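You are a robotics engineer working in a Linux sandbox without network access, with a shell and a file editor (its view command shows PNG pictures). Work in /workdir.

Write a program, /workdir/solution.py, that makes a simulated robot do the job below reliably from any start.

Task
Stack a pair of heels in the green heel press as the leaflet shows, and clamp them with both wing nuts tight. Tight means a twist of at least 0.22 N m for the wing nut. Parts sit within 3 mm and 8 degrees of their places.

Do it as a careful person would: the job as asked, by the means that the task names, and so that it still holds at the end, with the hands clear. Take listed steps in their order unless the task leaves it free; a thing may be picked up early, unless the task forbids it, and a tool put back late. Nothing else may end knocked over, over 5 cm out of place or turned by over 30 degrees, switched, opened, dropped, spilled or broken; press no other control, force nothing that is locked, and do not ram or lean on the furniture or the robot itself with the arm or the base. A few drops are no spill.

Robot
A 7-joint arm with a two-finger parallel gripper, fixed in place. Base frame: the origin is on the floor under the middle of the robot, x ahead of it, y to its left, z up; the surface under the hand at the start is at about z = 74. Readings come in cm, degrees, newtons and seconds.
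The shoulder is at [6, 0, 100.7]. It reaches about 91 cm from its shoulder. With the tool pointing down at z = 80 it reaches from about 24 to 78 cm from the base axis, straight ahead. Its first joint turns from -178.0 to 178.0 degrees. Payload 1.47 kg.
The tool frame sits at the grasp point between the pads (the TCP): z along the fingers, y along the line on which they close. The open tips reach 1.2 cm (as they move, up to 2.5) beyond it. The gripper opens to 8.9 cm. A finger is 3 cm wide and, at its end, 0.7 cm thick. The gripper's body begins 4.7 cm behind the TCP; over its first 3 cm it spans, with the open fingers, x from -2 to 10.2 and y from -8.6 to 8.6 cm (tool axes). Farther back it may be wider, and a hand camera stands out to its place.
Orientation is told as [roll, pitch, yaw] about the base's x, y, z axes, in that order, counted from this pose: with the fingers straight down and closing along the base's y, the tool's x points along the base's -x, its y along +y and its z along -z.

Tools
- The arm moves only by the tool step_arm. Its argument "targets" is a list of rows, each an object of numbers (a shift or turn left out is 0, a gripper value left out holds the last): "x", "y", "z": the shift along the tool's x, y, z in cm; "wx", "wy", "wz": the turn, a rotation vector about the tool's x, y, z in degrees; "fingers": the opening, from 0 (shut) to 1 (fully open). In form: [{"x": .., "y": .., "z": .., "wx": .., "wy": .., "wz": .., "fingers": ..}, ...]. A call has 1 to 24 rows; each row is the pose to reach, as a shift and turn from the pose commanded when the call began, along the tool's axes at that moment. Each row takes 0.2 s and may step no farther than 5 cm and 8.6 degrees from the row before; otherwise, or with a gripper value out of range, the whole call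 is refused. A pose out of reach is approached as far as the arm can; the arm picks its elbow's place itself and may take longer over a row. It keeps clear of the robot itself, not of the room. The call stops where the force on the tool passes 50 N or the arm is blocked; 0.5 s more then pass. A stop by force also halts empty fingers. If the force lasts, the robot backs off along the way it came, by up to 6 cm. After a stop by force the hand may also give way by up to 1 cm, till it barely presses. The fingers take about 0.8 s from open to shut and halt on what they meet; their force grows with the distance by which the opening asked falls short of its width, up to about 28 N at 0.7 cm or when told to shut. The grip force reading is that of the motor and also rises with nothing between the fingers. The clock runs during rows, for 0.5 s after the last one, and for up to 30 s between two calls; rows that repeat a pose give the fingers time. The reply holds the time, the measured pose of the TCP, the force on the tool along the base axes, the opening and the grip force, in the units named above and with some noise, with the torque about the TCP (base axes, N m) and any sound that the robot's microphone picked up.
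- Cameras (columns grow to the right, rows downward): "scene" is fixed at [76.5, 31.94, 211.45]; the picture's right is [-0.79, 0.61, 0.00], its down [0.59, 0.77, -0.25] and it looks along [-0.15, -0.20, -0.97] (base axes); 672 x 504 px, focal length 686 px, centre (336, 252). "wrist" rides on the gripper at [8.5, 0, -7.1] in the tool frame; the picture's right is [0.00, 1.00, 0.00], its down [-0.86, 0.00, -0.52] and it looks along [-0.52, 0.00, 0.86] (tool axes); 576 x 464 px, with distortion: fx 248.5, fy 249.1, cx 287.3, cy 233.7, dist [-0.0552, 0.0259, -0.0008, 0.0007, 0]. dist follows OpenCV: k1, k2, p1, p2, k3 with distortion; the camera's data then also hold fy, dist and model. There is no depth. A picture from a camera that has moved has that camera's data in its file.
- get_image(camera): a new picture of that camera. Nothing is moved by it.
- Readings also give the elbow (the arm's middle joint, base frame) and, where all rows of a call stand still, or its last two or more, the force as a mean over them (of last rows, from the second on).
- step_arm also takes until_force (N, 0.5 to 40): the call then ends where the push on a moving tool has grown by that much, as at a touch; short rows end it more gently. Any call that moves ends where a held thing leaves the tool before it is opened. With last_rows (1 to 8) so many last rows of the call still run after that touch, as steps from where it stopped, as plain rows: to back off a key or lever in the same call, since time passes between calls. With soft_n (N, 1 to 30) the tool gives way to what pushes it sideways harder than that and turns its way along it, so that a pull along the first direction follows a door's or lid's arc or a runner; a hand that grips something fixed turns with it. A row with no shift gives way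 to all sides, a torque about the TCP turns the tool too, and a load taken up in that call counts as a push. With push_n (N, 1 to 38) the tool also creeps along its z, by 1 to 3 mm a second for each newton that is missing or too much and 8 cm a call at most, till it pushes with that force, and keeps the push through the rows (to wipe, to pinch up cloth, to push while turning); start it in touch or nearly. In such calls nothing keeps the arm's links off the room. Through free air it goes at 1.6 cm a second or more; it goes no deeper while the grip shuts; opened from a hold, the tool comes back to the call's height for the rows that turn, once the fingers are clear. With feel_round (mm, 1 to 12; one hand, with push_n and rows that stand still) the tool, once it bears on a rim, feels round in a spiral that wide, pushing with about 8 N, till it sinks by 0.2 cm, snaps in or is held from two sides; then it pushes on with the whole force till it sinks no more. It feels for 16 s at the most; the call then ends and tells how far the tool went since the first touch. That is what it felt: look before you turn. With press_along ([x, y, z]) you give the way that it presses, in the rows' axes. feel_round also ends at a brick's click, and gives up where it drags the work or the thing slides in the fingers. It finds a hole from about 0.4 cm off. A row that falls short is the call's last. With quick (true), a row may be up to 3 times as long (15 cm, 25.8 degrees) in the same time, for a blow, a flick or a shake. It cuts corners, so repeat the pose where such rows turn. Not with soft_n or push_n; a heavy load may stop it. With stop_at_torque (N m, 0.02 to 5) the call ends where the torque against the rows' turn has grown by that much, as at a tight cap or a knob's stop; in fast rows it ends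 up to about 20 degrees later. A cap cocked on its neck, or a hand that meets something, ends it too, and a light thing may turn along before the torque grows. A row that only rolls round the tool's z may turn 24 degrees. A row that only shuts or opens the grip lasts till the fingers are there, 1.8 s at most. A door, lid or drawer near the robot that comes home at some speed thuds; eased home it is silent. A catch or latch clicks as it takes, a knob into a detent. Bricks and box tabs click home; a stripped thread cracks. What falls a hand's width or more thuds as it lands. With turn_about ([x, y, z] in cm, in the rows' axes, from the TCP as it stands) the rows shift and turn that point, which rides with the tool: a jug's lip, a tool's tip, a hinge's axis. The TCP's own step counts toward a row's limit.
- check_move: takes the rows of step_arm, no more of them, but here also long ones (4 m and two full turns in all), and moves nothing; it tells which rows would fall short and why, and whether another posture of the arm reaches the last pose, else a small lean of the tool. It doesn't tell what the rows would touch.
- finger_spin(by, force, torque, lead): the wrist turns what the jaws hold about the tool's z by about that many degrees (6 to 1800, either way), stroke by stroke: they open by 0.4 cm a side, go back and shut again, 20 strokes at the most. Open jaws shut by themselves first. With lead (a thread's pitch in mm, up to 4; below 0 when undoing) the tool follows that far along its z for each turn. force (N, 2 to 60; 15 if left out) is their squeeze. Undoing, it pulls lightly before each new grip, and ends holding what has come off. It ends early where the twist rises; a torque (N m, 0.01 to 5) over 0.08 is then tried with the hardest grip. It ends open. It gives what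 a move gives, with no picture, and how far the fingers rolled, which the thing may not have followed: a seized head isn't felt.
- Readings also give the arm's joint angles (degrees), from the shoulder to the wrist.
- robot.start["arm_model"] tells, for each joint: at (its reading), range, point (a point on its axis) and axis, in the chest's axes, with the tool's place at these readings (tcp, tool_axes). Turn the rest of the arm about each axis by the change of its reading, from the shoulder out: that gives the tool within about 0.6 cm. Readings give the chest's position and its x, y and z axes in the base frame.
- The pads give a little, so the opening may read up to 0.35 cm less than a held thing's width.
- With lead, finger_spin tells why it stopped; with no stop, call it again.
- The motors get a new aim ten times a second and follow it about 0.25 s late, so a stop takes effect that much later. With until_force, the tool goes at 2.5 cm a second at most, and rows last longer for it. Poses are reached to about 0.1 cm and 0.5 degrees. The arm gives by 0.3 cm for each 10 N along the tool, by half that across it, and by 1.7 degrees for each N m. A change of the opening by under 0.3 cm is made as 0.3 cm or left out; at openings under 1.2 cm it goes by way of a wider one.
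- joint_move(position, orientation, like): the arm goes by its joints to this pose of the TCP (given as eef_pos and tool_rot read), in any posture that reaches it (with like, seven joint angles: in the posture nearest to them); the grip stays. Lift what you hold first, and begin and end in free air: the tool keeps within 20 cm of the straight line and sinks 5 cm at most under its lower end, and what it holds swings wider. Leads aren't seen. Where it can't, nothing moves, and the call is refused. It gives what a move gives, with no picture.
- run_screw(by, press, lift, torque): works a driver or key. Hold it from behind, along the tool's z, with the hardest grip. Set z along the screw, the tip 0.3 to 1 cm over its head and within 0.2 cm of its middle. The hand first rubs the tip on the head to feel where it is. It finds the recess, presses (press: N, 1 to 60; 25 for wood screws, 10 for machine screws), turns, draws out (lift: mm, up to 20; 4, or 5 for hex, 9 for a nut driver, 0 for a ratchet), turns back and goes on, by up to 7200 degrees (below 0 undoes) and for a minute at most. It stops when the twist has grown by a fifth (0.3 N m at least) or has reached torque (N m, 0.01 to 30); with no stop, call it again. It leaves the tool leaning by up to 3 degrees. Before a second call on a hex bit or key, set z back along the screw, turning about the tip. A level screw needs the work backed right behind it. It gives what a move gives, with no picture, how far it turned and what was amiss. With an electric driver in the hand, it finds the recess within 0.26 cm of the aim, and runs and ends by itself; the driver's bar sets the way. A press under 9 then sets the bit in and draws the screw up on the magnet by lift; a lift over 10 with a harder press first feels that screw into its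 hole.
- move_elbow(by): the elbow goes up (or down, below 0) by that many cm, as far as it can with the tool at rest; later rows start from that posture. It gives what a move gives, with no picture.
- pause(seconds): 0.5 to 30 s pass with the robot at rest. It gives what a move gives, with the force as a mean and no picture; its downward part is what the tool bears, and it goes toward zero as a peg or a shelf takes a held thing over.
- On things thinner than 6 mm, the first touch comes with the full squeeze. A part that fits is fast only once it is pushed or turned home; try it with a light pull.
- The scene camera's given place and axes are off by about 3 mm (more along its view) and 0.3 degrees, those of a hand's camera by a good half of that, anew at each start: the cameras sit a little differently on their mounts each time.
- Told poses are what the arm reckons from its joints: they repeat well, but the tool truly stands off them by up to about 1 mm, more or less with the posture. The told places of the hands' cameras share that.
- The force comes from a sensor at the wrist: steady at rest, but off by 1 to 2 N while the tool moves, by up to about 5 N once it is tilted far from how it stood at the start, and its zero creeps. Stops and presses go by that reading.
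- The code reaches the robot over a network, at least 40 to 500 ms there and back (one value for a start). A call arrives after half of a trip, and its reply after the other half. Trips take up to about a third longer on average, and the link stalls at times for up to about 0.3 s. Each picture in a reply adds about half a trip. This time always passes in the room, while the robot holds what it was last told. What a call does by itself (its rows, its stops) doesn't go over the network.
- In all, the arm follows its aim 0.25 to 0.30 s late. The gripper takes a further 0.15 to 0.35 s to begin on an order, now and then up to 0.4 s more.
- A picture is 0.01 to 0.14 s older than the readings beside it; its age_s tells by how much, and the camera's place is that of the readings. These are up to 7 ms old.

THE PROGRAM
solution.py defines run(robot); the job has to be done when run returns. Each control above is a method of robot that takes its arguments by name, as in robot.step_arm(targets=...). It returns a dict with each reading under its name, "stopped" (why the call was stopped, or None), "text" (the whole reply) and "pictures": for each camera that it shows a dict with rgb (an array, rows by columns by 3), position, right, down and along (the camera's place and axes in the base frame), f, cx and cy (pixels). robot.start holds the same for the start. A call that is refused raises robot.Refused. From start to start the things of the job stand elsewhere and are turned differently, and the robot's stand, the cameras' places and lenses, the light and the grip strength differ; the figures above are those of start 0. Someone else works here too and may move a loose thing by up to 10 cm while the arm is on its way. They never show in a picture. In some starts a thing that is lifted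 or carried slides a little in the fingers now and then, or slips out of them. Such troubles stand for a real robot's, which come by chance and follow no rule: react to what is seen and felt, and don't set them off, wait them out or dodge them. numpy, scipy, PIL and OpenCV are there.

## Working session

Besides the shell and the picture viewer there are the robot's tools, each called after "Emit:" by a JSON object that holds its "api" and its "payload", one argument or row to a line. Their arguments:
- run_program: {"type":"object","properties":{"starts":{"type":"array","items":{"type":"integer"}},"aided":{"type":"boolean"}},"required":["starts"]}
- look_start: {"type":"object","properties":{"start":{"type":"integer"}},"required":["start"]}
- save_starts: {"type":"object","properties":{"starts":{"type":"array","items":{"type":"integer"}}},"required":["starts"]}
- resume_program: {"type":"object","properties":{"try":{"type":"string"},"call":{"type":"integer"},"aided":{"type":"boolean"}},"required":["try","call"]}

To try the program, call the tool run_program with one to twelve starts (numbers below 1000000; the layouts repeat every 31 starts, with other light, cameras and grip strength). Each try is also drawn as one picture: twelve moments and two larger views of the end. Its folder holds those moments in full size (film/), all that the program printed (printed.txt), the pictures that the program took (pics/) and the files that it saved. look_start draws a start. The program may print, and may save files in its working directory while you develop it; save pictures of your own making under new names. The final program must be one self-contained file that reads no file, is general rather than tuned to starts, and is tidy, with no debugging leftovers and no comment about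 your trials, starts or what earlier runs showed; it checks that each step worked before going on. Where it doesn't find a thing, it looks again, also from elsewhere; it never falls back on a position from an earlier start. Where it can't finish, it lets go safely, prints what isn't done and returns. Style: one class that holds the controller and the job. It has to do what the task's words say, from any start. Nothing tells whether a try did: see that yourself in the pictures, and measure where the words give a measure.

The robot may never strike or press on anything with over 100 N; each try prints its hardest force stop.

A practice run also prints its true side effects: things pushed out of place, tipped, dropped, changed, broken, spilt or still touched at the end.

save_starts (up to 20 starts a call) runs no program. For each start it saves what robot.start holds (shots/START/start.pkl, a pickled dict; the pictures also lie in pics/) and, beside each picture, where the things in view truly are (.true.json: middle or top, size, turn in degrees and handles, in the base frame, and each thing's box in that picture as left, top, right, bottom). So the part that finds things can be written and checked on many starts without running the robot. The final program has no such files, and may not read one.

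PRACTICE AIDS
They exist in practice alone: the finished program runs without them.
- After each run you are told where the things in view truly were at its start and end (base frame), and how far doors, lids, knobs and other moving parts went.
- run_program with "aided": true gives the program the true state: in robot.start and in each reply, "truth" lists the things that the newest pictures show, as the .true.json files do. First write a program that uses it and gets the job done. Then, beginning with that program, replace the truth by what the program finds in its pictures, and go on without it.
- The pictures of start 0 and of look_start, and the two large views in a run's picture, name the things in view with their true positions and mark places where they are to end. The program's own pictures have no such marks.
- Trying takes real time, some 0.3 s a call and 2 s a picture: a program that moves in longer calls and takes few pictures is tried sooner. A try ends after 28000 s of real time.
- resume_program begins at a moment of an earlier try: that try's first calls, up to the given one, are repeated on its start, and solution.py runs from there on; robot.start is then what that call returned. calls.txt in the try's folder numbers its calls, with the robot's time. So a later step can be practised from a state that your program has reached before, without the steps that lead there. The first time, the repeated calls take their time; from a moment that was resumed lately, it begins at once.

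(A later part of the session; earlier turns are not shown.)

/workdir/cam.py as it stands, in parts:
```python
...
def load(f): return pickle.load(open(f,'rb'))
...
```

View /workdir/v/a.png

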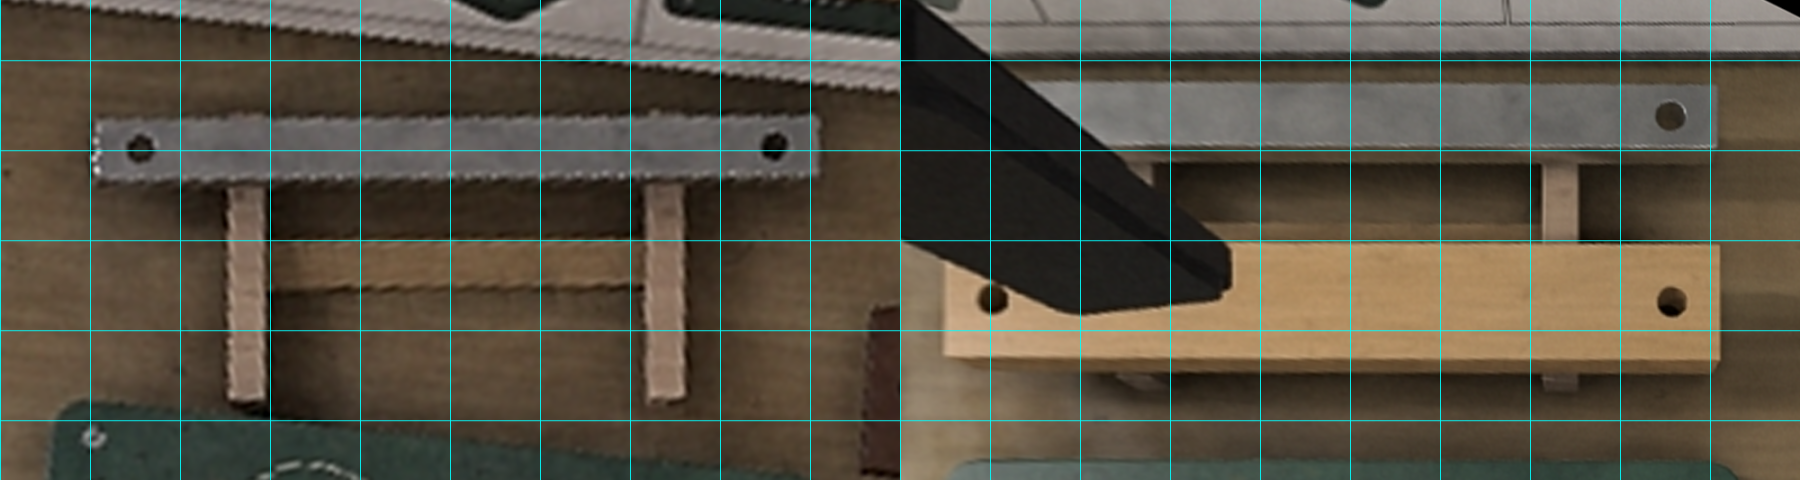

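```bash
cd /workdir && ls && cat mk.sh && wc -l src/*.py && cat src/a_geometry.py
```

```text
base.py
cam.py
dv.py
lib.py
mk.sh
mont.py
pics
runs
shots
solution.py
src
start0
v
#!/bin/bash
# usage: mk.sh [extra files]  -> solution.py
cd /workdir; cat src/[a-z]_*.py "$@" > solution.py; cat src/[a-z]_*.py > lib.py
  247 src/a_geometry.py
  100 src/b_models.py
  223 src/c_vision.py
  570 total
"""Stack a pair of heels in the green heel press and clamp them with both wing nuts.

Lengths are in cm and angles in degrees. A pose is a 4 x 4 matrix in the base frame.
The press frame lies on the bench midway between the studs: x runs from stud to stud
and y points to the round backs of the heels.
"""
from itertools import product
from types import SimpleNamespace

import cv2
import numpy as np
from scipy.spatial import ConvexHull
from scipy.spatial.transform import Rotation

# ------------------------------------------------------------------------------ poses

X, Y, Z = 0, 1, 2
UP = np.array([0.0, 0.0, 1.0])


def rotations(axis, radians):
    """Rotation matrices about one coordinate axis, for any array of angles."""
    i, j = (axis + 1) % 3, (axis + 2) % 3
    matrix = np.zeros(np.shape(radians) + (3, 3))
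    matrix[..., axis, axis] = 1
    matrix[..., i, i] = matrix[..., j, j] = np.cos(radians)
    matrix[..., j, i] = np.sin(radians)
    matrix[..., i, j] = -matrix[..., j, i]
    return matrix


def frame(axes, origin=(0, 0, 0)):
    pose = np.eye(4)
    pose[:3, :3], pose[:3, 3] = axes, origin
    return pose


def shift(x=0.0, y=0.0, z=0.0):
    return frame(np.eye(3), (x, y, z))


def turn(axis, degrees):
    return frame(rotations(axis, np.radians(degrees)))


def twist(values):
    """The pose given by a shift and a rotation vector."""
    return frame(Rotation.from_rotvec(values[3:], degrees=True).as_matrix(), values[:3])


def untwist(pose):
    return np.r_[pose[:3, 3], Rotation.from_matrix(pose[:3, :3]).as_rotvec(degrees=True)]


def inverse(pose):
    return frame(pose[:3, :3].T, -pose[:3, :3].T @ pose[:3, 3])


def carry(pose, points):
    return np.asarray(points, float) @ pose[:3, :3].T + pose[:3, 3]


def raised(pose, height):
    return shift(z=height) @ pose


def heading(pose):
    return np.degrees(np.arctan2(pose[1, 0], pose[0, 0]))


def tilt(pose):
    return np.degrees(np.arccos(np.clip(pose[2, 2], -1, 1)))


def apart(first, second):
    """Horizontal distance between two poses."""
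    return np.linalg.norm(first[:2, 3] - second[:2, 3])


def unit(vectors):
    return vectors / (np.linalg.norm(vectors, axis=-1, keepdims=True) + 1e-12)


def box(xs, ys, zs):
    return np.array(list(product(xs, ys, zs)), float)


def arc(centre, radius, first, last, count):
    angles = np.radians(np.linspace(first, last, count))
    return np.asarray(centre) + radius * np.c_[np.cos(angles), np.sin(angles)]


def circle(centre, radius, count=12):
    return arc(centre, radius, 0, 360, count + 1)[:-1]


def level(outline, height):
    return np.c_[outline, np.full(len(outline), height)]


def prism(outline, bottom, top):
    return np.r_[level(outline, bottom), level(outline, top)]


def rectangle(half_x, half_y):
    return np.array([[half_x, -half_y], [half_x, half_y], [-half_x, half_y], [-half_x, -half_y]])


# -------------------------------------------------------------------------------- arm

BENCH_Z = 74.0
SHOULDER = np.array([6.0, 0.0, 100.7])
UPPER_ARM = np.array([5.25, 0.0, 29.3])
FOREARM = np.array([-7.75, 0.0, 34.25])
HAND = np.array([-7.6, 0.0, 24.68])
FLANGE_TO_TOOL = np.diag([-1.0, -1.0, 1.0])
TOOL_DOWN = turn(Y, 180)
JOINT_RANGE = np.array([[-168, 168], [-70, 112], [-80, 80], [34, 174],
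                        [-125, 125], [-88, 170], [-168, 168]])
FULL_OPENING = 8.89
PAD_HALF = 1.55
CAMERA_AT = np.array([8.5, 0.0, -7.1])


def forward(joints):
    """Tool pose, elbow and wrist point for the given joint angles."""
    q = np.radians(joints)
    upper = rotations(Z, q[0]) @ rotations(Y, q[1]) @ rotations(Z, q[2])
    fore = upper @ rotations(Y, q[3])
    hand = fore @ rotations(Z, q[4]) @ rotations(Y, q[5])
    elbow = SHOULDER + upper @ UPPER_ARM
    wrist = elbow + fore @ FOREARM
    return frame(hand @ rotations(Z, q[6]) @ FLANGE_TO_TOOL, wrist + hand @ HAND), elbow, wrist


def postures(tool):
    """Joint angles that reach a tool pose, one or more for each angle of the last joint."""
    q7 = np.radians(np.arange(-168, 169, 3.0))
    hand = tool[:3, :3] @ FLANGE_TO_TOOL @ rotations(Z, -q7)
    wrist = tool[:3, 3] - hand @ HAND - SHOULDER
    upper, fore = np.linalg.norm(UPPER_ARM), np.linalg.norm(FOREARM)
    bend = ((wrist ** 2).sum(1) - upper ** 2 - fore ** 2) / (2 * upper * fore)
    q4 = (np.arccos(np.clip(bend, -1, 1)) + np.arctan2(UPPER_ARM[0], UPPER_ARM[2])
          - np.arctan2(FOREARM[0], FOREARM[2]))
    in_fore = FOREARM + np.einsum("nji,j->ni", rotations(Y, q4), UPPER_ARM)
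    in_hand = np.einsum("nji,nj->ni", hand, wrist)
    sine = -in_hand[:, 1] / np.minimum(in_fore[:, 0], -1e-6)
    solvable = (abs(bend) < 1) & (abs(sine) < 1)
    found = []
    for q5 in (np.arcsin(np.clip(sine, -1, 1)), np.pi - np.arcsin(np.clip(sine, -1, 1))):
        q6 = (np.arctan2(in_fore[:, 0] * np.cos(q5), in_fore[:, 2])
              - np.arctan2(in_hand[:, 0], in_hand[:, 2]))
        arm = hand @ rotations(Y, -q6) @ rotations(Z, -q5) @ rotations(Y, -q4)
        for side in (1, -1):
            q1 = np.arctan2(side * arm[:, 1, 2], side * arm[:, 0, 2])
            q2 = side * np.arccos(np.clip(arm[:, 2, 2], -1, 1))
            q3 = np.arctan2(side * arm[:, 2, 1], -side * arm[:, 2, 0])
            found.append(np.degrees(np.c_[q1, q2, q3, q4, q5, q6, q7])[solvable])
    joints = (np.concatenate(found) + 180) % 360 - 180
    return joints[((joints >= JOINT_RANGE[:, 0]) & (joints <= JOINT_RANGE[:, 1])).all(1)]


def strain(joints):
    """How awkward postures are: elbow swung aside, arm stretched or a joint near its end."""
    q = np.asarray(joints).T
    return (abs(q[2]) + 0.3 * abs(q[4]) + 2 * np.maximum(0, abs(q[6]) - 150)
            + 3 * np.maximum(0, 50 - q[3]) + 2 * np.maximum(0, -70 - q[5]))


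def posture(tool, near=None):
    """The easiest posture for a tool pose, or the one closest to `near`; None if out of reach."""
    joints = postures(tool)
    if not len(joints):
        return None
    cost = strain(joints)
    if near is not None:
        cost = 0.2 * cost + abs(joints - near).sum(1)
    return joints[cost.argmin()]


def tip_reach(opening):
    """How far the fingertips stand beyond the TCP: they swing forward as they close."""
    return np.sqrt(5.5 ** 2 - (opening / 2 - 0.9) ** 2) - 2.934


def finger_pieces(opening):
    """Convex pieces of both fingers and their links, in the tool frame."""
    tip, pad = tip_reach(opening), opening / 2
    pieces = [
        box((-PAD_HALF, PAD_HALF), (pad, pad + 0.72), (tip - 3.9, tip)),
        box((-1.1, 1.1), (pad + 0.3, pad + 1.42), (tip - 4.5, tip - 1.25)),
        np.r_[box((-1.2, 1.2), (pad + 0.3, pad + 1.5), (tip - 3.3,)),
              box((-1.2, 1.2), (pad + 1.0, pad + 3.7), (tip - 5.6, tip - 7.0))],
        np.r_[box((-1.9, 1.9), (pad + 0.35, pad + 1.85), (tip - 3.9, tip - 4.9)),
              box((-1.9, 1.9), (1.2, 3.2), (-7.6,))],
        np.r_[box((-1.2, 1.2), (pad + 2.0, pad + 4.1), (tip - 6.2,)),
              box((-1.2, 1.2), (3.0, 5.8), (-8.6,))],
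    ]
    return pieces + [piece * (1, -1, 1) for piece in pieces]


def finger_probes(opening):
    """Points on the fingers that stand for them when clearance is checked."""
    tip, pad = tip_reach(opening), opening / 2
    across = np.linspace(-PAD_HALF, PAD_HALF, 7)
    points = np.r_[box(across, (pad, pad + 0.72), (tip, tip - 0.7, tip - 1.5, tip - 2.5)),
                   box((-1.1, 0, 1.1), (pad + 1.42,), (tip - 1.25, tip - 2.2, tip - 3.3)),
                   box((-1.9, -0.6, 0.6, 1.9), (pad + 0.4, pad + 1.1, pad + 1.85), (tip - 4,)),
                   box((-1.2, -0.4, 0.4, 1.2), (pad + 2.6,), (tip - 4.6,)),
                   box((-1.2, -0.4, 0.4, 1.2), (pad + 3.3, pad + 4.0), (tip - 5.6, tip - 7))]
    return np.r_[points, points * (1, -1, 1)]


PALM_BALLS = np.r_[
    np.c_[box((-1, 0, 1), np.arange(-4.5, 4.6, 1.5), (-7.6,)), np.full(21, 1.4)],
    np.c_[box((-1, 1), (-3, 0, 3), (-9.6, -12.5)), np.full(12, 3.0)],
    np.c_[box((7.4, 9.2), (-1.2, 1.2), (-7.2, -9.2)), np.full(8, 1.5)],
    [[6.5, 0, -12, 2.0], [0, 0, -16, 5.2], [0, 0, -20, 5.5], [0, 0, -25, 5.5]],
]


def arm_balls(joints):
    """Balls (centre and radius) that cover the palm, the camera, the wrist and the forearm."""
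    tool, elbow, wrist = forward(joints)
    links = np.linspace(wrist, elbow, 6)
    return np.r_[np.c_[carry(tool, PALM_BALLS[:, :3]), PALM_BALLS[:, 3]],
                 np.c_[links, np.full(len(links), 8.0)]]


def solid(points):
    """Face planes of the convex body that reaches from the points down through the bench."""
    planes = ConvexHull(np.r_[points, level(points[:, :2], BENCH_Z - 40)]).equations
    planes = planes[planes[:, 2] > -0.5]
    return planes[np.unique(planes.round(3), axis=0, return_index=True)[1]]


def bundle(solids):
    """Solids packed for `gaps`."""
    return np.concatenate(solids), np.cumsum([0] + [len(s) for s in solids[:-1]])


def gaps(points, bundled):
    """Distance from each point to the nearest solid; negative inside one."""
    planes, starts = bundled
    return np.maximum.reduceat(points @ planes[:, :3].T + planes[:, 3], starts, axis=1).min(1)
```

```bash
cd /workdir && cat src/b_models.py src/c_vision.py && cat dv.py && cat base.py && cat mont.py
```

```text
# ------------------------------------------------------------------------------ parts

LAYERS = ("dark lift", "pale lift", "oxblood lift", "tan lift", "rubber top piece")
CAUL, BAR, NUT = "wooden caul", "pressure bar", "wing nut"
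PRESS, RACK, LEAFLET = "heel press", "bar rest", "leaflet"
WANTED = {**dict.fromkeys(LAYERS, 2), CAUL: 1, BAR: 1, NUT: 2}

LAYER_THICKNESS = 0.8
BREAST_Y = -2.3
PLATE_TOP, PIN_TOP, STUD_TOP = 1.6, 5.6, 8.7
HEEL_X, STUD_X = 4.0, 10.6
HUB_RADIUS, HUB_HEIGHT, WING_SPAN = 0.85, 1.35, 4.4
WING = np.array([[0.7, 0.3], [1.2, 0.35], [2.2, 1.3], [2.15, 2.0], [1.95, 2.3],
                 [1.45, 2.3], [1.2, 2.12], [0.7, 1.35]])

STEP, HOLE, LINE = 0, 1, 2


def trace(corners, spacing, style=STEP, facing=UP):
    """Samples along a closed polygon: point, tangent, the way it must be seen from, style.

    With facing None a sample is seen from outside the polygon, which runs anticlockwise.
    """
    sides = np.roll(corners, -1, 0) - corners
    ends = np.cumsum(np.linalg.norm(sides, axis=1))
    count = max(int(ends[-1] / spacing), 8)
    along = (np.arange(count) + 0.5) * ends[-1] / count
    side = np.searchsorted(ends, along)
    tangents = unit(sides)[side]
    points = corners[side] + sides[side] - tangents * (ends[side] - along)[:, None]
    faces = np.cross(tangents, UP) if facing is None else np.tile(facing, (count, 1))
    return np.c_[points, tangents, faces, np.full(count, style)]


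def slab(outline, thickness, holes, hole_radius, spacing, colour):
    """A flat part with holes. Its frame lies in its underside, midway between the holes."""
    top = trace(level(outline, thickness), spacing)
    rims = [trace(level(circle(at, hole_radius, 48), thickness), 0.13, HOLE) for at in holes]
    edges = np.concatenate([top, trace(level(outline, 0), 2 * spacing, facing=None)] + rims)
    return SimpleNamespace(outline=outline, thickness=thickness, holes=np.array(holes), top=top,
                           hole_radius=hole_radius, edges=edges, colour=np.array(colour),
                           pieces=[prism(outline, 0, thickness)])


def heel_outline(width, length, breast=BREAST_Y):
    radius = width / 2
    return np.r_[[[-0.94 * radius, breast], [0.94 * radius, breast]],
                 arc((0, breast + length - radius), radius, 0, 180, 19)]


def heel_layer(width, length, colour):
    model = slab(heel_outline(width, length), LAYER_THICKNESS, [(0, -1.1), (0, 1.1)],
                 0.25, 0.3, colour)
    model.width, model.length = width, length
    return model


def clamp_bar(width, thickness, colour):
    model = slab(rectangle(12, width / 2), thickness, [(-STUD_X, 0), (STUD_X, 0)],
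                 0.5, 0.5, colour)
    model.width = width
    return model


def wing_nut():
    """Its frame lies in the foot of the hub: z along the bore, x along the wings."""
    wing = prism(WING, -0.17, 0.17)[:, [0, 2, 1]]
    return SimpleNamespace(pieces=[prism(circle((0, 0), HUB_RADIUS, 24), 0, HUB_HEIGHT),
                                   wing, wing * (-1, 1, 1)],
                           edges=trace(level(circle((0, 0), 0.42, 48), HUB_HEIGHT), 0.15, HOLE))


def heel_press():
    plate = np.concatenate([arc((12 * np.sign(np.cos(np.radians(a + 45))),
                                 3.7 * np.sign(np.sin(np.radians(a + 45))) + 0.1),
                                1.0, a, a + 90, 4) for a in (0, 90, 180, 270)])
    top = trace(level(plate, PLATE_TOP), 0.7)
    lines = [trace(level(heel_outline(6.1, 6.1, -2.5) + (x, 0), PLATE_TOP), 0.3, LINE)
             for x in (-HEEL_X, HEEL_X)]
    screws = [trace(level(circle(at, 0.42, 48), PLATE_TOP + 0.05), 0.2)
              for at in product((-11.6, 11.6), (-3.4, 3.6))]
    posts = [prism(circle((x, 0), 0.42, 8), 0, STUD_TOP) for x in (-STUD_X, STUD_X)]
    pins = [box((x - 0.2, x + 0.2), (-1.3, 1.3), (0, PIN_TOP)) for x in (-HEEL_X, HEEL_X)]
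    return SimpleNamespace(top=top, thickness=PLATE_TOP, edges=np.concatenate(lines + screws),
                           pieces=[prism(plate, 0, PLATE_TOP)] + posts + pins)


MODELS = {
    "dark lift": heel_layer(5.8, 5.8, (-0.54, 0.15, -0.10)),
    "pale lift": heel_layer(5.4, 5.5, (0.37, -0.03, -0.04)),
    "oxblood lift": heel_layer(5.0, 5.2, (-0.43, 0.59, -0.20)),
    "tan lift": heel_layer(4.65, 4.95, (-0.05, 0.27, 0.34)),
    "rubber top piece": heel_layer(4.3, 4.7, (-0.88, -0.19, -0.30)),
    CAUL: clamp_bar(3.6, 1.2, (0.28, 0.05, 0.05)),
    BAR: clamp_bar(2.0, 0.8, (0.25, -0.13, -0.22)),
    NUT: wing_nut(),
    PRESS: heel_press(),
}


# ----------------------------------------------------------------------------- vision

TO_TONES = np.array([[1 / 3, 1, 0], [1 / 3, -1, 1], [1 / 3, 0, -1]], np.float32)


def make_view(picture, mount=None, tool=None, opening=None):
    """A picture with its camera. For the wrist camera the gripper's own image is masked.

    `tones` holds the logarithms of brightness, of red over green and of green over blue.
    """
    rgb = np.asarray(picture["rgb"], np.float32)
    axes = np.c_[picture["right"], picture["down"], picture["along"]]
    told = frame(Rotation.from_matrix(axes).as_matrix(), picture["position"])
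    view = SimpleNamespace(
        rgb=rgb, tones=np.log(rgb + 8) @ TO_TONES, told=told, tool=tool,
        eye=told if mount is None else told @ mount,
        focal=np.array([picture["f"], picture.get("fy") or picture["f"]]),
        centre=np.array([picture["cx"], picture["cy"]]),
        lens=np.zeros(5) if picture.get("dist") is None else np.array(picture["dist"]),
        usable=np.zeros(rgb.shape[:2], np.uint8))
    view.usable[2:-2, 2:-2] = 1
    if tool is not None:
        view.usable[int(project(view, carry(tool, [3.9, 0, -6.0]))[1]):] = 0
        for piece in finger_pieces(opening):
            hide(view, carry(tool, piece))
    return view


def project(view, points):
    local = (points - view.eye[:3, 3]) @ view.eye[:3, :3]
    depth = np.maximum(local[..., 2], 0.5)
    x, y = np.clip(local[..., 0] / depth, -3, 3), np.clip(local[..., 1] / depth, -3, 3)
    k1, k2, p1, p2, k3 = view.lens
    r2 = x * x + y * y
    gain = 1 + r2 * (k1 + r2 * (k2 + r2 * k3))
    bent = np.stack([x * gain + 2 * p1 * x * y + p2 * (r2 + 2 * x * x),
                     y * gain + p1 * (r2 + 2 * y * y) + 2 * p2 * x * y], -1)
    return bent * view.focal + view.centre


def hide(view, points):
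    """Mark the image of a convex body as not to be used."""
    hull = cv2.convexHull(project(view, points).round().astype(np.int32))
    cv2.fillConvexPoly(view.usable, hull, 0)
    cv2.polylines(view.usable, [hull], True, 0, 5)


def sample(image, pixels, how=cv2.INTER_LINEAR):
    """Image values at an array of pixel positions; zero outside the image."""
    pixels = np.asarray(pixels, np.float32)
    rows = pixels.reshape(-1, pixels.shape[-2], 2)
    return cv2.remap(image, rows, None, how).reshape(pixels.shape[:-1] + image.shape[2:])


def in_sight(view, points):
    return sample(view.usable, project(view, points), cv2.INTER_NEAREST) > 0


def plan_view(view, centre, half, cell):
    """The picture as seen from straight above, on the level plane through `centre`."""
    count = int(round(half / cell))
    steps = np.arange(-count, count + 1) * cell
    points = np.asarray(centre) + np.stack(np.broadcast_arrays(steps, steps[:, None], 0.0), -1)
    pixels = project(view, points)
    per_cell = cell * view.focal[0] / (view.eye[2, 3] - centre[2])
    tones = cv2.GaussianBlur(view.tones, (0, 0), max(0.4 * per_cell, 0.4))
    return sample(tones, pixels), sample(view.usable, pixels, cv2.INTER_NEAREST) > 0, points


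def silhouette(pieces, eye):
    """Samples along the outline of a group of convex pieces, as seen from `eye`."""
    ahead = unit(-eye)
    side = unit(np.cross(ahead, UP + (0.13, 0.07, 0)))
    axes = np.c_[side, np.cross(side, ahead), ahead]

    def flatten(points):
        local = (points - eye) @ axes
        return local[:, :2] / local[:, 2:] * np.linalg.norm(eye)

    hulls = [ConvexHull(flatten(piece)) for piece in pieces]
    rims = []
    for piece, hull in zip(pieces, hulls):
        rim = trace(piece[hull.vertices], 0.15, facing=-ahead)
        for other in hulls:
            if other is not hull:
                depth = flatten(rim[:, :3]) @ other.equations[:, :2].T + other.equations[:, 2]
                rim = rim[depth.max(1) > 0.06]
        rims.append(rim)
    return np.concatenate(rims)


def visible_edges(view, kind, pose):
    """The edge samples of a thing that face the camera, in the thing's own frame."""
    model = MODELS[kind]
    eye = carry(inverse(pose), view.eye[:3, 3])
    facing = (unit(eye - model.edges[:, :3]) * model.edges[:, 6:9]).sum(1)
    if kind == NUT:
        return np.r_[silhouette(model.pieces, eye), model.edges[facing > 0.55]]
    return model.edges[facing > 0.1]


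def find_edges(view, points, tangents, styles, reach):
    """Search across each predicted edge: its pixel normal, the offset found and the contrast."""
    pixels = project(view, points)
    along = unit(project(view, points + 0.02 * tangents) - pixels)
    normals = np.c_[-along[:, 1], along[:, 0]]
    steps = np.arange(-np.ceil(reach) - 2, np.ceil(reach) + 2.1, 0.5)
    lines = pixels[:, None] + steps[:, None] * normals[:, None]
    colours = sum(sample(view.rgb, lines + k * along[:, None]) for k in (-0.8, 0, 0.8)) / 3
    scale = colours.mean((1, 2))[:, None] + 25
    rise = colours[:, 5:-3] - colours[:, 3:-5]
    grey = colours.mean(2)
    contrast = np.sqrt(rise.mean(2) ** 2 + 6 * rise.var(2))
    contrast = np.where(styles[:, None] == HOLE, rise.mean(2), contrast)
    ridge = grey[:, 4:-4] - (grey[:, :-8] + grey[:, 8:]) / 2
    contrast = np.where(styles[:, None] == LINE, ridge, contrast) / scale
    steps = steps[4:-4]
    before, here, after = contrast[:, :-2], contrast[:, 1:-1], contrast[:, 2:]
    peaks = np.where((here >= before) & (here > after), np.maximum(here, 0), 0)
    best = (np.sqrt(peaks) * np.exp(-(steps[1:-1] / reach) ** 2)).argmax(1)
    pick = np.arange(len(best)), best
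    bulge = np.minimum(before[pick] + after[pick] - 2 * here[pick], -1e-9)
    offsets = steps[1:-1][best] + np.clip(0.25 * (before[pick] - after[pick]) / bulge, -0.3, 0.3)
    return normals, offsets, peaks[pick]


def measure_edges(view, kind, pose, reach):
    """Edge points in sight, their offsets, contrasts, pixels per cm of shift and styles."""
    edges = visible_edges(view, kind, pose)
    edges = edges[in_sight(view, carry(pose, edges[:, :3]))] if len(edges) else edges
    if len(edges) < 8:
        return None
    points = carry(pose, edges[:, :3])
    normals, offsets, contrast = find_edges(view, points, edges[:, 3:6] @ pose[:3, :3].T,
                                            edges[:, 9], reach)
    moved = project(view, points[:, None] + 0.01 * np.eye(3)) - project(view, points)[:, None]
    return points, offsets, contrast, np.einsum("nij,nj->ni", moved, normals) * 100, edges[:, 9]


def fit(views, kind, pose, spread, axes=np.eye(3), reaches=(5, 3.5, 2.5, 2, 2), mount_spread=None):
    """Move a thing's pose until its edges lie on those in the pictures.

    `spread` tells how far each shift and turn, along `axes`, may be off beforehand.
    With `mount_spread` the camera's place on the wrist is fitted too and set in the views.
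    """
    spreads = np.r_[spread, np.zeros(6) if mount_spread is None else mount_spread] + 1e-5
    values = np.zeros(12)
    pivot = frame(axes, pose[:3, 3])
    if mount_spread is not None:
        values[6:] = untwist(inverse(views[0].told) @ views[0].eye)
    current = pose
    for reach in reaches:
        rows, offsets, weights = [], [], []
        for view in views:
            measured = measure_edges(view, kind, current, reach)
            if measured is None:
                continue
            points, offset, contrast, slope, _ = measured
            about_thing = np.radians(np.cross(points - current[:3, 3], slope))
            about_eye = np.radians(np.cross(points - view.eye[:3, 3], slope))
            rows.append(np.c_[slope @ axes, about_thing @ axes,
                              -slope @ view.eye[:3, :3], -about_eye @ view.eye[:3, :3]])
            offsets.append(offset)
            weights.append(contrast ** 2 / (contrast ** 2 + 0.06 ** 2))
        if not rows:
            break
        rows, offsets, weights = map(np.concatenate, (rows, offsets, weights))
        step = np.zeros(12)
        for tolerance in (reach, reach / 2, reach / 4, reach / 5):
            trust = weights / (1 + ((offsets - rows @ step) / tolerance) ** 2) ** 2
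            step = np.linalg.solve((rows.T * trust) @ rows + np.diag(spreads ** -2),
                                   (rows.T * trust) @ offsets - values / spreads ** 2)
        values += step
        current = pivot @ twist(values[:6]) @ inverse(pivot) @ pose
        if mount_spread is not None:
            for view in views:
                view.eye = view.told @ twist(values[6:])
    return current


def support(view, kind, pose):
    """The share of a thing's edges in sight that the picture bears out, and the share in sight."""
    measured = measure_edges(view, kind, pose, 2.5)
    if measured is None:
        return 0.0, 0.0
    _, offsets, contrast, _, _ = measured
    agree = np.clip(contrast / 0.05 - 0.3, 0, 1) * np.exp(-(offsets / 1.0) ** 2)
    return agree.mean(), len(agree) / len(visible_edges(view, kind, pose))


def edge_field(tones, seen):
    """For twelve directions, how clearly an edge runs that way at each cell of a plan view."""
    tones = tones * np.array([1, 1.6, 1.6], np.float32)
    dx, dy = (cv2.Sobel(tones, cv2.CV_32F, *order, scale=0.125) for order in ((1, 0), (0, 1)))
    xx, yy, xy = (dx * dx).sum(2), (dy * dy).sum(2), (dx * dy).sum(2)
    gain = cv2.erode(seen.astype(np.uint8), np.ones((3, 3))) / (xx + yy + np.float32(0.05 ** 2))
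    return [((yy - xx) * np.float32(np.cos(angle)) - xy * np.float32(2 * np.sin(angle))) * gain
            for angle in np.radians(np.arange(0, 360, 30))]


def sweep(field, cell, outlines, margin):
    """Slide outlines (points and tangents) over an edge field: best score and outline per cell."""
    size = field[0].shape[0] - 2 * margin
    best, which = np.full((size, size), -1, np.float32), np.zeros((size, size), int)
    for index, (points, tangents) in enumerate(outlines):
        cells = np.clip(np.round(points[:, :2] / cell).astype(int), -margin, margin) + margin
        ways = np.round(np.degrees(np.arctan2(tangents[:, 1], tangents[:, 0])) / 15).astype(int)
        total = np.zeros((size, size), np.float32)
        for (column, row), way in zip(cells.tolist(), (ways % 12).tolist()):
            total += field[way][row:row + size, column:column + size]
        total /= len(cells)
        which[total > best] = index
        best = np.maximum(best, total)
    return best, which


def summits(score, least, spacing, count):
    """Rows and columns of the highest local maxima of a score map."""
    top = cv2.dilate(score, np.ones((2 * spacing + 1,) * 2))
    rows, columns = np.nonzero((score >= top) & (score > least))
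    return [(rows[i], columns[i]) for i in np.argsort(-score[rows, columns])[:count]]


import pickle,cv2,numpy as np,json,glob,time
from mont import mont
import lib
from lib import *
np.set_printoptions(suppress=True,precision=2,linewidth=200)
def load(f): return pickle.load(open(f,'rb'))
def oldview(f):
    P=load(f); return make_view(P,None,frame(P['tR'],P['tp']),P['grip'])
def draw(view,items,scale=1.5,crop=None,mask=True):
    im=np.clip(255*(view.rgb/255)**.75,0,255).astype(np.uint8)[:,:,::-1].copy()
    if mask:
        e=cv2.morphologyEx(view.usable,cv2.MORPH_GRADIENT,np.ones((2,2))); im[e>0]=(255,0,255)
    x0=y0=0
    if crop is not None:
        c=project(view,np.array(crop[0],float)); r=crop[1]; x0,y0=int(c[0]-r),int(c[1]-r)
        im=cv2.warpAffine(im,np.float32([[1,0,-x0],[0,1,-y0]]),(2*r,2*r))
    im=cv2.resize(im,None,fx=scale,fy=scale,interpolation=cv2.INTER_CUBIC)
    for it in items:
        kind,pose=it[:2]
        e=visible_edges(view,kind,pose); px=(project(view,carry(pose,e[:,:3]))-(x0,y0)+.5)*scale-.5
        for p in px: cv2.circle(im,tuple(np.round(p*16).astype(int).tolist()),10,(0,255,0),-1,cv2.LINE_AA,4)
        if len(it)>2: cv2.putText(im,it[2],tuple(px.mean(0).astype(int).tolist()),0,.45,(0,255,255),1)
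    return im
import numpy as np, cv2, pickle
from scipy.spatial.transform import Rotation as Rot
R0=np.diag([-1.,1.,-1.])
def rpy2R(r): return Rot.from_euler('xyz',r,degrees=True).as_matrix()@R0
def R2rpy(R): return Rot.from_matrix(R@R0).as_euler('xyz',degrees=True)
def Rz(a): return Rot.from_euler('z',a,degrees=True).as_matrix()
def Ry(a): return Rot.from_euler('y',a,degrees=True).as_matrix()
def Rx(a): return Rot.from_euler('x',a,degrees=True).as_matrix()
class Base:
    def __init__(s,robot):
        s.r=robot; s.take(robot.start); s.cp=s.p.copy(); s.cR=s.R.copy(); s.n=0; s.log=[]
    def take(s,d):
        s.d=d; s.p=np.array(d['eef_pos'],float); s.R=rpy2R(d['tool_rot']); return d
    def go(s,p,R=None,f=None,step=3.,ang=7.,hold=0,**kw):
        p=np.array(p,float); R=s.cR if R is None else R
        while True:
            dp=s.cR.T@(p-s.cp); w=Rot.from_matrix(s.cR.T@R).as_rotvec(degrees=True)
            n=max(1,int(np.ceil(max(np.linalg.norm(dp)/step,np.linalg.norm(w)/ang))))
            m=min(n,24-hold); rows=[]
            for i in range(1,m+1):
                t=i/n; row=dict(zip(('x','y','z','wx','wy','wz'),map(float,np.r_[dp*t,w*t])))
                if f is not None: row['fingers']=f
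                rows.append(row)
            if m==n: rows+= [rows[-1]]*hold
            d=s.take(s.r.step_arm(targets=rows,**kw))
            s.cp=s.cp+s.cR@dp*t; s.cR=s.cR@Rot.from_rotvec(w*t,degrees=True).as_matrix()
            if d['stopped'] or np.linalg.norm(s.cp-s.p)>1:
                 s.cp=s.p.copy(); s.cR=s.R.copy(); return d
            if m==n: return d
    def jm(s,p,R,like=None):
        kw={} if like is None else {'like':like}
        d=s.take(s.r.joint_move(position=list(map(float,p)),orientation=list(map(float,R2rpy(R))),**kw)); s.cp=np.array(p,float); s.cR=R.copy(); return d
    def pic(s,name,cam='wrist'):
        d=s.r.get_image(camera=cam); P=d['pictures'][cam]
        P=dict(P); P['tp']=s.p.copy(); P['tR']=s.R.copy(); P['truth']=d.get('truth'); P['grip']=s.d['grip_width']
        pickle.dump(P,open(f'{name}.pkl','wb')); cv2.imwrite(f'my_{name}.png',P['rgb'][:,:,::-1]); return P
    def camlook(s,target,dist,yaw,lean=0):
        # camera looks straight down when lean=0
        R=Rz(yaw)@Ry(31.2-lean)@R0
        along=R@np.array([-.518,0,.855]); c=np.array(target,float)-along*dist
        return c-R@np.array([8.5,0,-7.1]),R
SH=np.array([6,0,100.7])
def rot_axis(ax,a):
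    c,s=np.cos(a),np.sin(a); M=np.zeros(np.shape(a)+(3,3)); i,j={1:(2,0),2:(0,1),0:(1,2)}[ax]
    M[...,ax,ax]=1;M[...,i,i]=c;M[...,j,j]=c;M[...,j,i]=s;M[...,i,j]=-s; return M
UP=np.array([5.25,0,29.3]);FORE=np.array([-7.75,0,34.25]);HAND=np.array([-7.6,0,24.68]);FLIP=np.diag([-1.,-1,1])
def fk(q):
    q=np.radians(q); A=rot_axis(2,q[...,0])@rot_axis(1,q[...,1])@rot_axis(2,q[...,2]); e=SH+A@UP
    B=A@rot_axis(1,q[...,3]); w=e+B@FORE; C=B@rot_axis(2,q[...,4])@rot_axis(1,q[...,5])
    return w+C@HAND, C@rot_axis(2,q[...,6])@FLIP, e, w
LIM=np.array([[-175.0, 175.0], [-116.0, 118.0], [-175.0, 175.0], [-3.0, 181.0], [-175.0, 175.0], [-95.0, 178.0], [-175.0, 175.0]])
def ik_all(p,R,q7=np.arange(-170,171,2.5)):
    C=R@FLIP@rot_axis(2,-np.radians(q7)); w=p-C@HAND-SH; d=np.linalg.norm(w,axis=-1)
    a,b=np.linalg.norm(UP),np.linalg.norm(FORE); c=(d*d-a*a-b*b)/(2*a*b); ok=c<1
    q4=np.arccos(np.clip(c,-1,1))+np.arctan2(UP[0],UP[2])-np.arctan2(FORE[0],FORE[2])
    v=FORE+np.einsum('nji,j->ni',rot_axis(1,q4),UP); u=np.einsum('nji,nj->ni',C,w); out=[]
    for sg in(1,-1):
        s5=-u[:,1]/v[:,0]; k=ok&(abs(s5)<1); q5=np.arcsin(np.clip(s5,-1,1)); q5=q5 if sg>0 else np.pi-q5
        q6=np.arctan2(v[:,0]*np.cos(q5),v[:,2])-np.arctan2(u[:,0],u[:,2])
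        A=C@rot_axis(1,-q6)@rot_axis(2,-q5)@rot_axis(1,-q4)
        for s2 in(1,-1):
            q2=s2*np.arccos(np.clip(A[:,2,2],-1,1)); q1=np.arctan2(s2*A[:,1,2],s2*A[:,0,2]); q3=np.arctan2(s2*A[:,2,1],-s2*A[:,2,0])
            q=np.degrees(np.stack([q1,q2,q3,q4,q5,q6,np.radians(q7)],1)); q=(q+180)%360-180
            out.append(q[k&np.all((q>LIM[:,0]+4)&(q<LIM[:,1]-4),1)])
    return np.concatenate(out)
def ik(p,R):
    q=ik_all(np.array(p,float),R)
    if not len(q): return None
    c=abs(q[:,2])+.5*abs(q[:,4])+3*np.maximum(0,abs(q[:,6])-155)
    return q[c.argmin()]
def jm2(b,p,R):
    q=ik(p,R); d=b.jm(p,R,[float(x) for x in q]);  return d
def touch(b,dirn,dist,F=4,step=.4):
    d=b.go(b.cp+np.array(dirn,float)*dist,step=step,until_force=F); b.cp=b.p.copy(); return d

def tip(w): return 1.27+np.sqrt(5.5**2-(w/2-.9)**2)-4.204
LOG=open('log.txt','w')
def L(*a): print(*a,file=LOG,flush=True)
def S(b,tag=''):
    d=b.d; L(tag,d['time'],d['eef_pos'],d['tool_rot'],'F',d['wrist_force'],'T',d['wrist_torque'],'w',d['grip_width'],d['finger_force'],d['stopped'])
def grip(b,f): return b.take(b.r.step_arm(targets=[{'fingers':f}]))
def nuts(P): return [(t['centre'],t['yaw'],t['tilt']) for t in P['truth'] if t['name']=='wing nut']
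import sys,cv2,numpy as np
def mont(files,out,cols,scale=1.0,labels=None):
    ims=[cv2.imread(f) if isinstance(f,str) else f for f in files]
    ims=[cv2.resize(i,None,fx=scale,fy=scale,interpolation=cv2.INTER_AREA if scale<1 else cv2.INTER_CUBIC) for i in ims]
    h=max(i.shape[0] for i in ims);w=max(i.shape[1] for i in ims)
    rows=(len(ims)+cols-1)//cols
    M=np.zeros((rows*h,cols*w,3),np.uint8)
    for k,i in enumerate(ims):
        r,c=divmod(k,cols);M[r*h:r*h+i.shape[0],c*w:c*w+i.shape[1]]=i
        if labels: cv2.putText(M,str(labels[k]),(c*w+3,r*h+16),0,0.55,(0,255,255),2)
    cv2.imwrite(out,M)
```

View /workdir/start0/pics/000_scene.png

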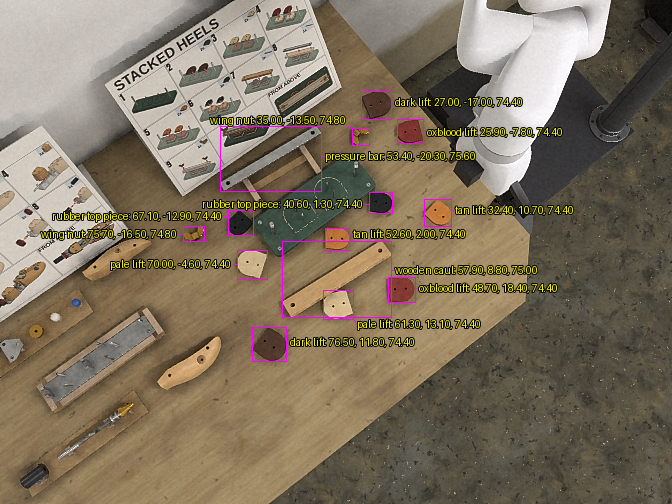

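View /workdir/start0/pics/000_wrist.png

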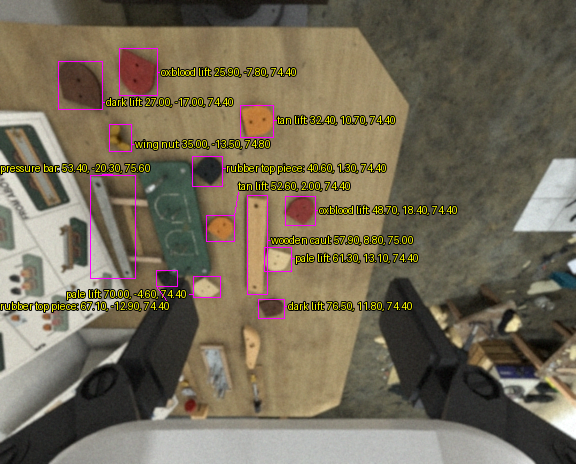

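```bash
cd /workdir && ls shots/0 shots/0/pics && python -c "
import json
for t in json.load(open('shots/0/pics/000_scene.true.json')) if isinstance(json.load(open('shots/0/pics/000_scene.true.json')),list) else json.load(open('shots/0/pics/000_scene.true.json')).values(): print(t)
" | cut -c1-400; cat cam.py; ls runs; ls v | head -80
```

```text
shots/0:
pics
start.pkl

shots/0/pics:
000_scene.json
000_scene.png
000_scene.true.json
000_wrist.json
000_wrist.png
000_wrist.true.json
0.0
[{'name': 'dark lift', 'centre': [76.5, 11.8, 74.4], 'size': [5.8, 5.8, 0.8], 'yaw': 18.0, 'tilt': 0, 'foot_top_z': [74.0, 74.8], 'box': [252, 327, 286, 361]}, {'name': 'dark lift', 'centre': [27.0, -17.0, 74.4], 'size': [5.8, 5.8, 0.8], 'yaw': 73.0, 'tilt': 0, 'foot_top_z': [74.0, 74.8], 'box': [361, 91, 391, 119]}, {'name': 'pale lift', 'centre': [61.3, 13.1, 74.4], 'size': [5.4, 5.5, 0.8], 'yaw
import numpy as np, cv2, pickle
def load(f): return pickle.load(open(f,'rb'))
def proj(P,X):
    X=np.asarray(X,float); d=X-P['position']
    x=d@P['right'];y=d@P['down'];z=d@P['along']; x=x/z;y=y/z
    if 'dist' in P:
        k1,k2,p1,p2,k3=P['dist']; r2=x*x+y*y; g=1+r2*(k1+r2*(k2+r2*k3))
        x,y=x*g+2*p1*x*y+p2*(r2+2*x*x), y*g+p1*(r2+2*y*y)+2*p2*x*y
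    return np.stack([P['f']*x+P['cx'],P.get('fy',P['f'])*y+P['cy']],-1)
def ray(P,uv):
    uv=np.asarray(uv,float); x0=(uv[...,0]-P['cx'])/P['f']; y0=(uv[...,1]-P['cy'])/P.get('fy',P['f']); x,y=x0,y0
    if 'dist' in P:
        k1,k2,p1,p2,k3=P['dist']
        for _ in range(12):
            r2=x*x+y*y; g=1+r2*(k1+r2*(k2+r2*k3))
            x,y=(x0-2*p1*x*y-p2*(r2+2*x*x))/g,(y0-p1*(r2+2*y*y)-2*p2*x*y)/g
    return x[...,None]*P['right']+y[...,None]*P['down']+P['along']
def onz(P,uv,z):
    r=ray(P,uv); return P['position']+r*((z-P['position'][2])/r[...,2:3])
def tri(obs):
    A=np.zeros((3,3));b=np.zeros(3)
    for P,uv in obs:
        r=ray(P,uv);r/=np.linalg.norm(r);M=np.eye(3)-np.outer(r,r);A+=M;b+=M@P['position']
    X=np.linalg.solve(A,b); return X,[np.round(proj(P,X)-uv,1) for P,uv in obs]
def ortho(P,c,z,w,h,res,yaw=0):
    u=(np.arange(int(w/res))+.5)*res-w/2; v=(np.arange(int(h/res))+.5)*res-h/2
    U,V=np.meshgrid(u,-v); a=np.radians(yaw)
    X=np.stack([c[0]+U*np.cos(a)-V*np.sin(a),c[1]+U*np.sin(a)+V*np.cos(a),np.full_like(U,z)],-1)
    m=proj(P,X).astype(np.float32)
    return cv2.remap(P['rgb'],m[...,0],m[...,1],cv2.INTER_CUBIC)[:,:,::-1].copy()
def zoom(P,box,s=4,grid=10):
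    x0,y0,x1,y1=box; im=cv2.resize(P['rgb'][y0:y1,x0:x1,::-1],None,fx=s,fy=s,interpolation=cv2.INTER_CUBIC)
    im=np.clip(255*(im/255.)**0.7,0,255).astype(np.uint8)
    for x in range((x0+grid-1)//grid*grid,x1,grid):
        X=int((x-x0+.5)*s); cv2.line(im,(X,0),(X,6),(0,255,255),1)
        if x%(2*grid)==0: cv2.putText(im,str(x),(X-12,18),0,.4,(0,255,255),1)
    for y in range((y0+grid-1)//grid*grid,y1,grid):
        Y=int((y-y0+.5)*s); cv2.line(im,(0,Y),(6,Y),(0,255,255),1)
        if y%(2*grid)==0: cv2.putText(im,str(y),(8,Y+4),0,.4,(0,255,255),1)
    return im
002_start1
004_start4
005_start4
006_start4
007_start4
008_start4
a.png
b.png
sc0.png
sc18.png
sc27.png
sc9.png
```

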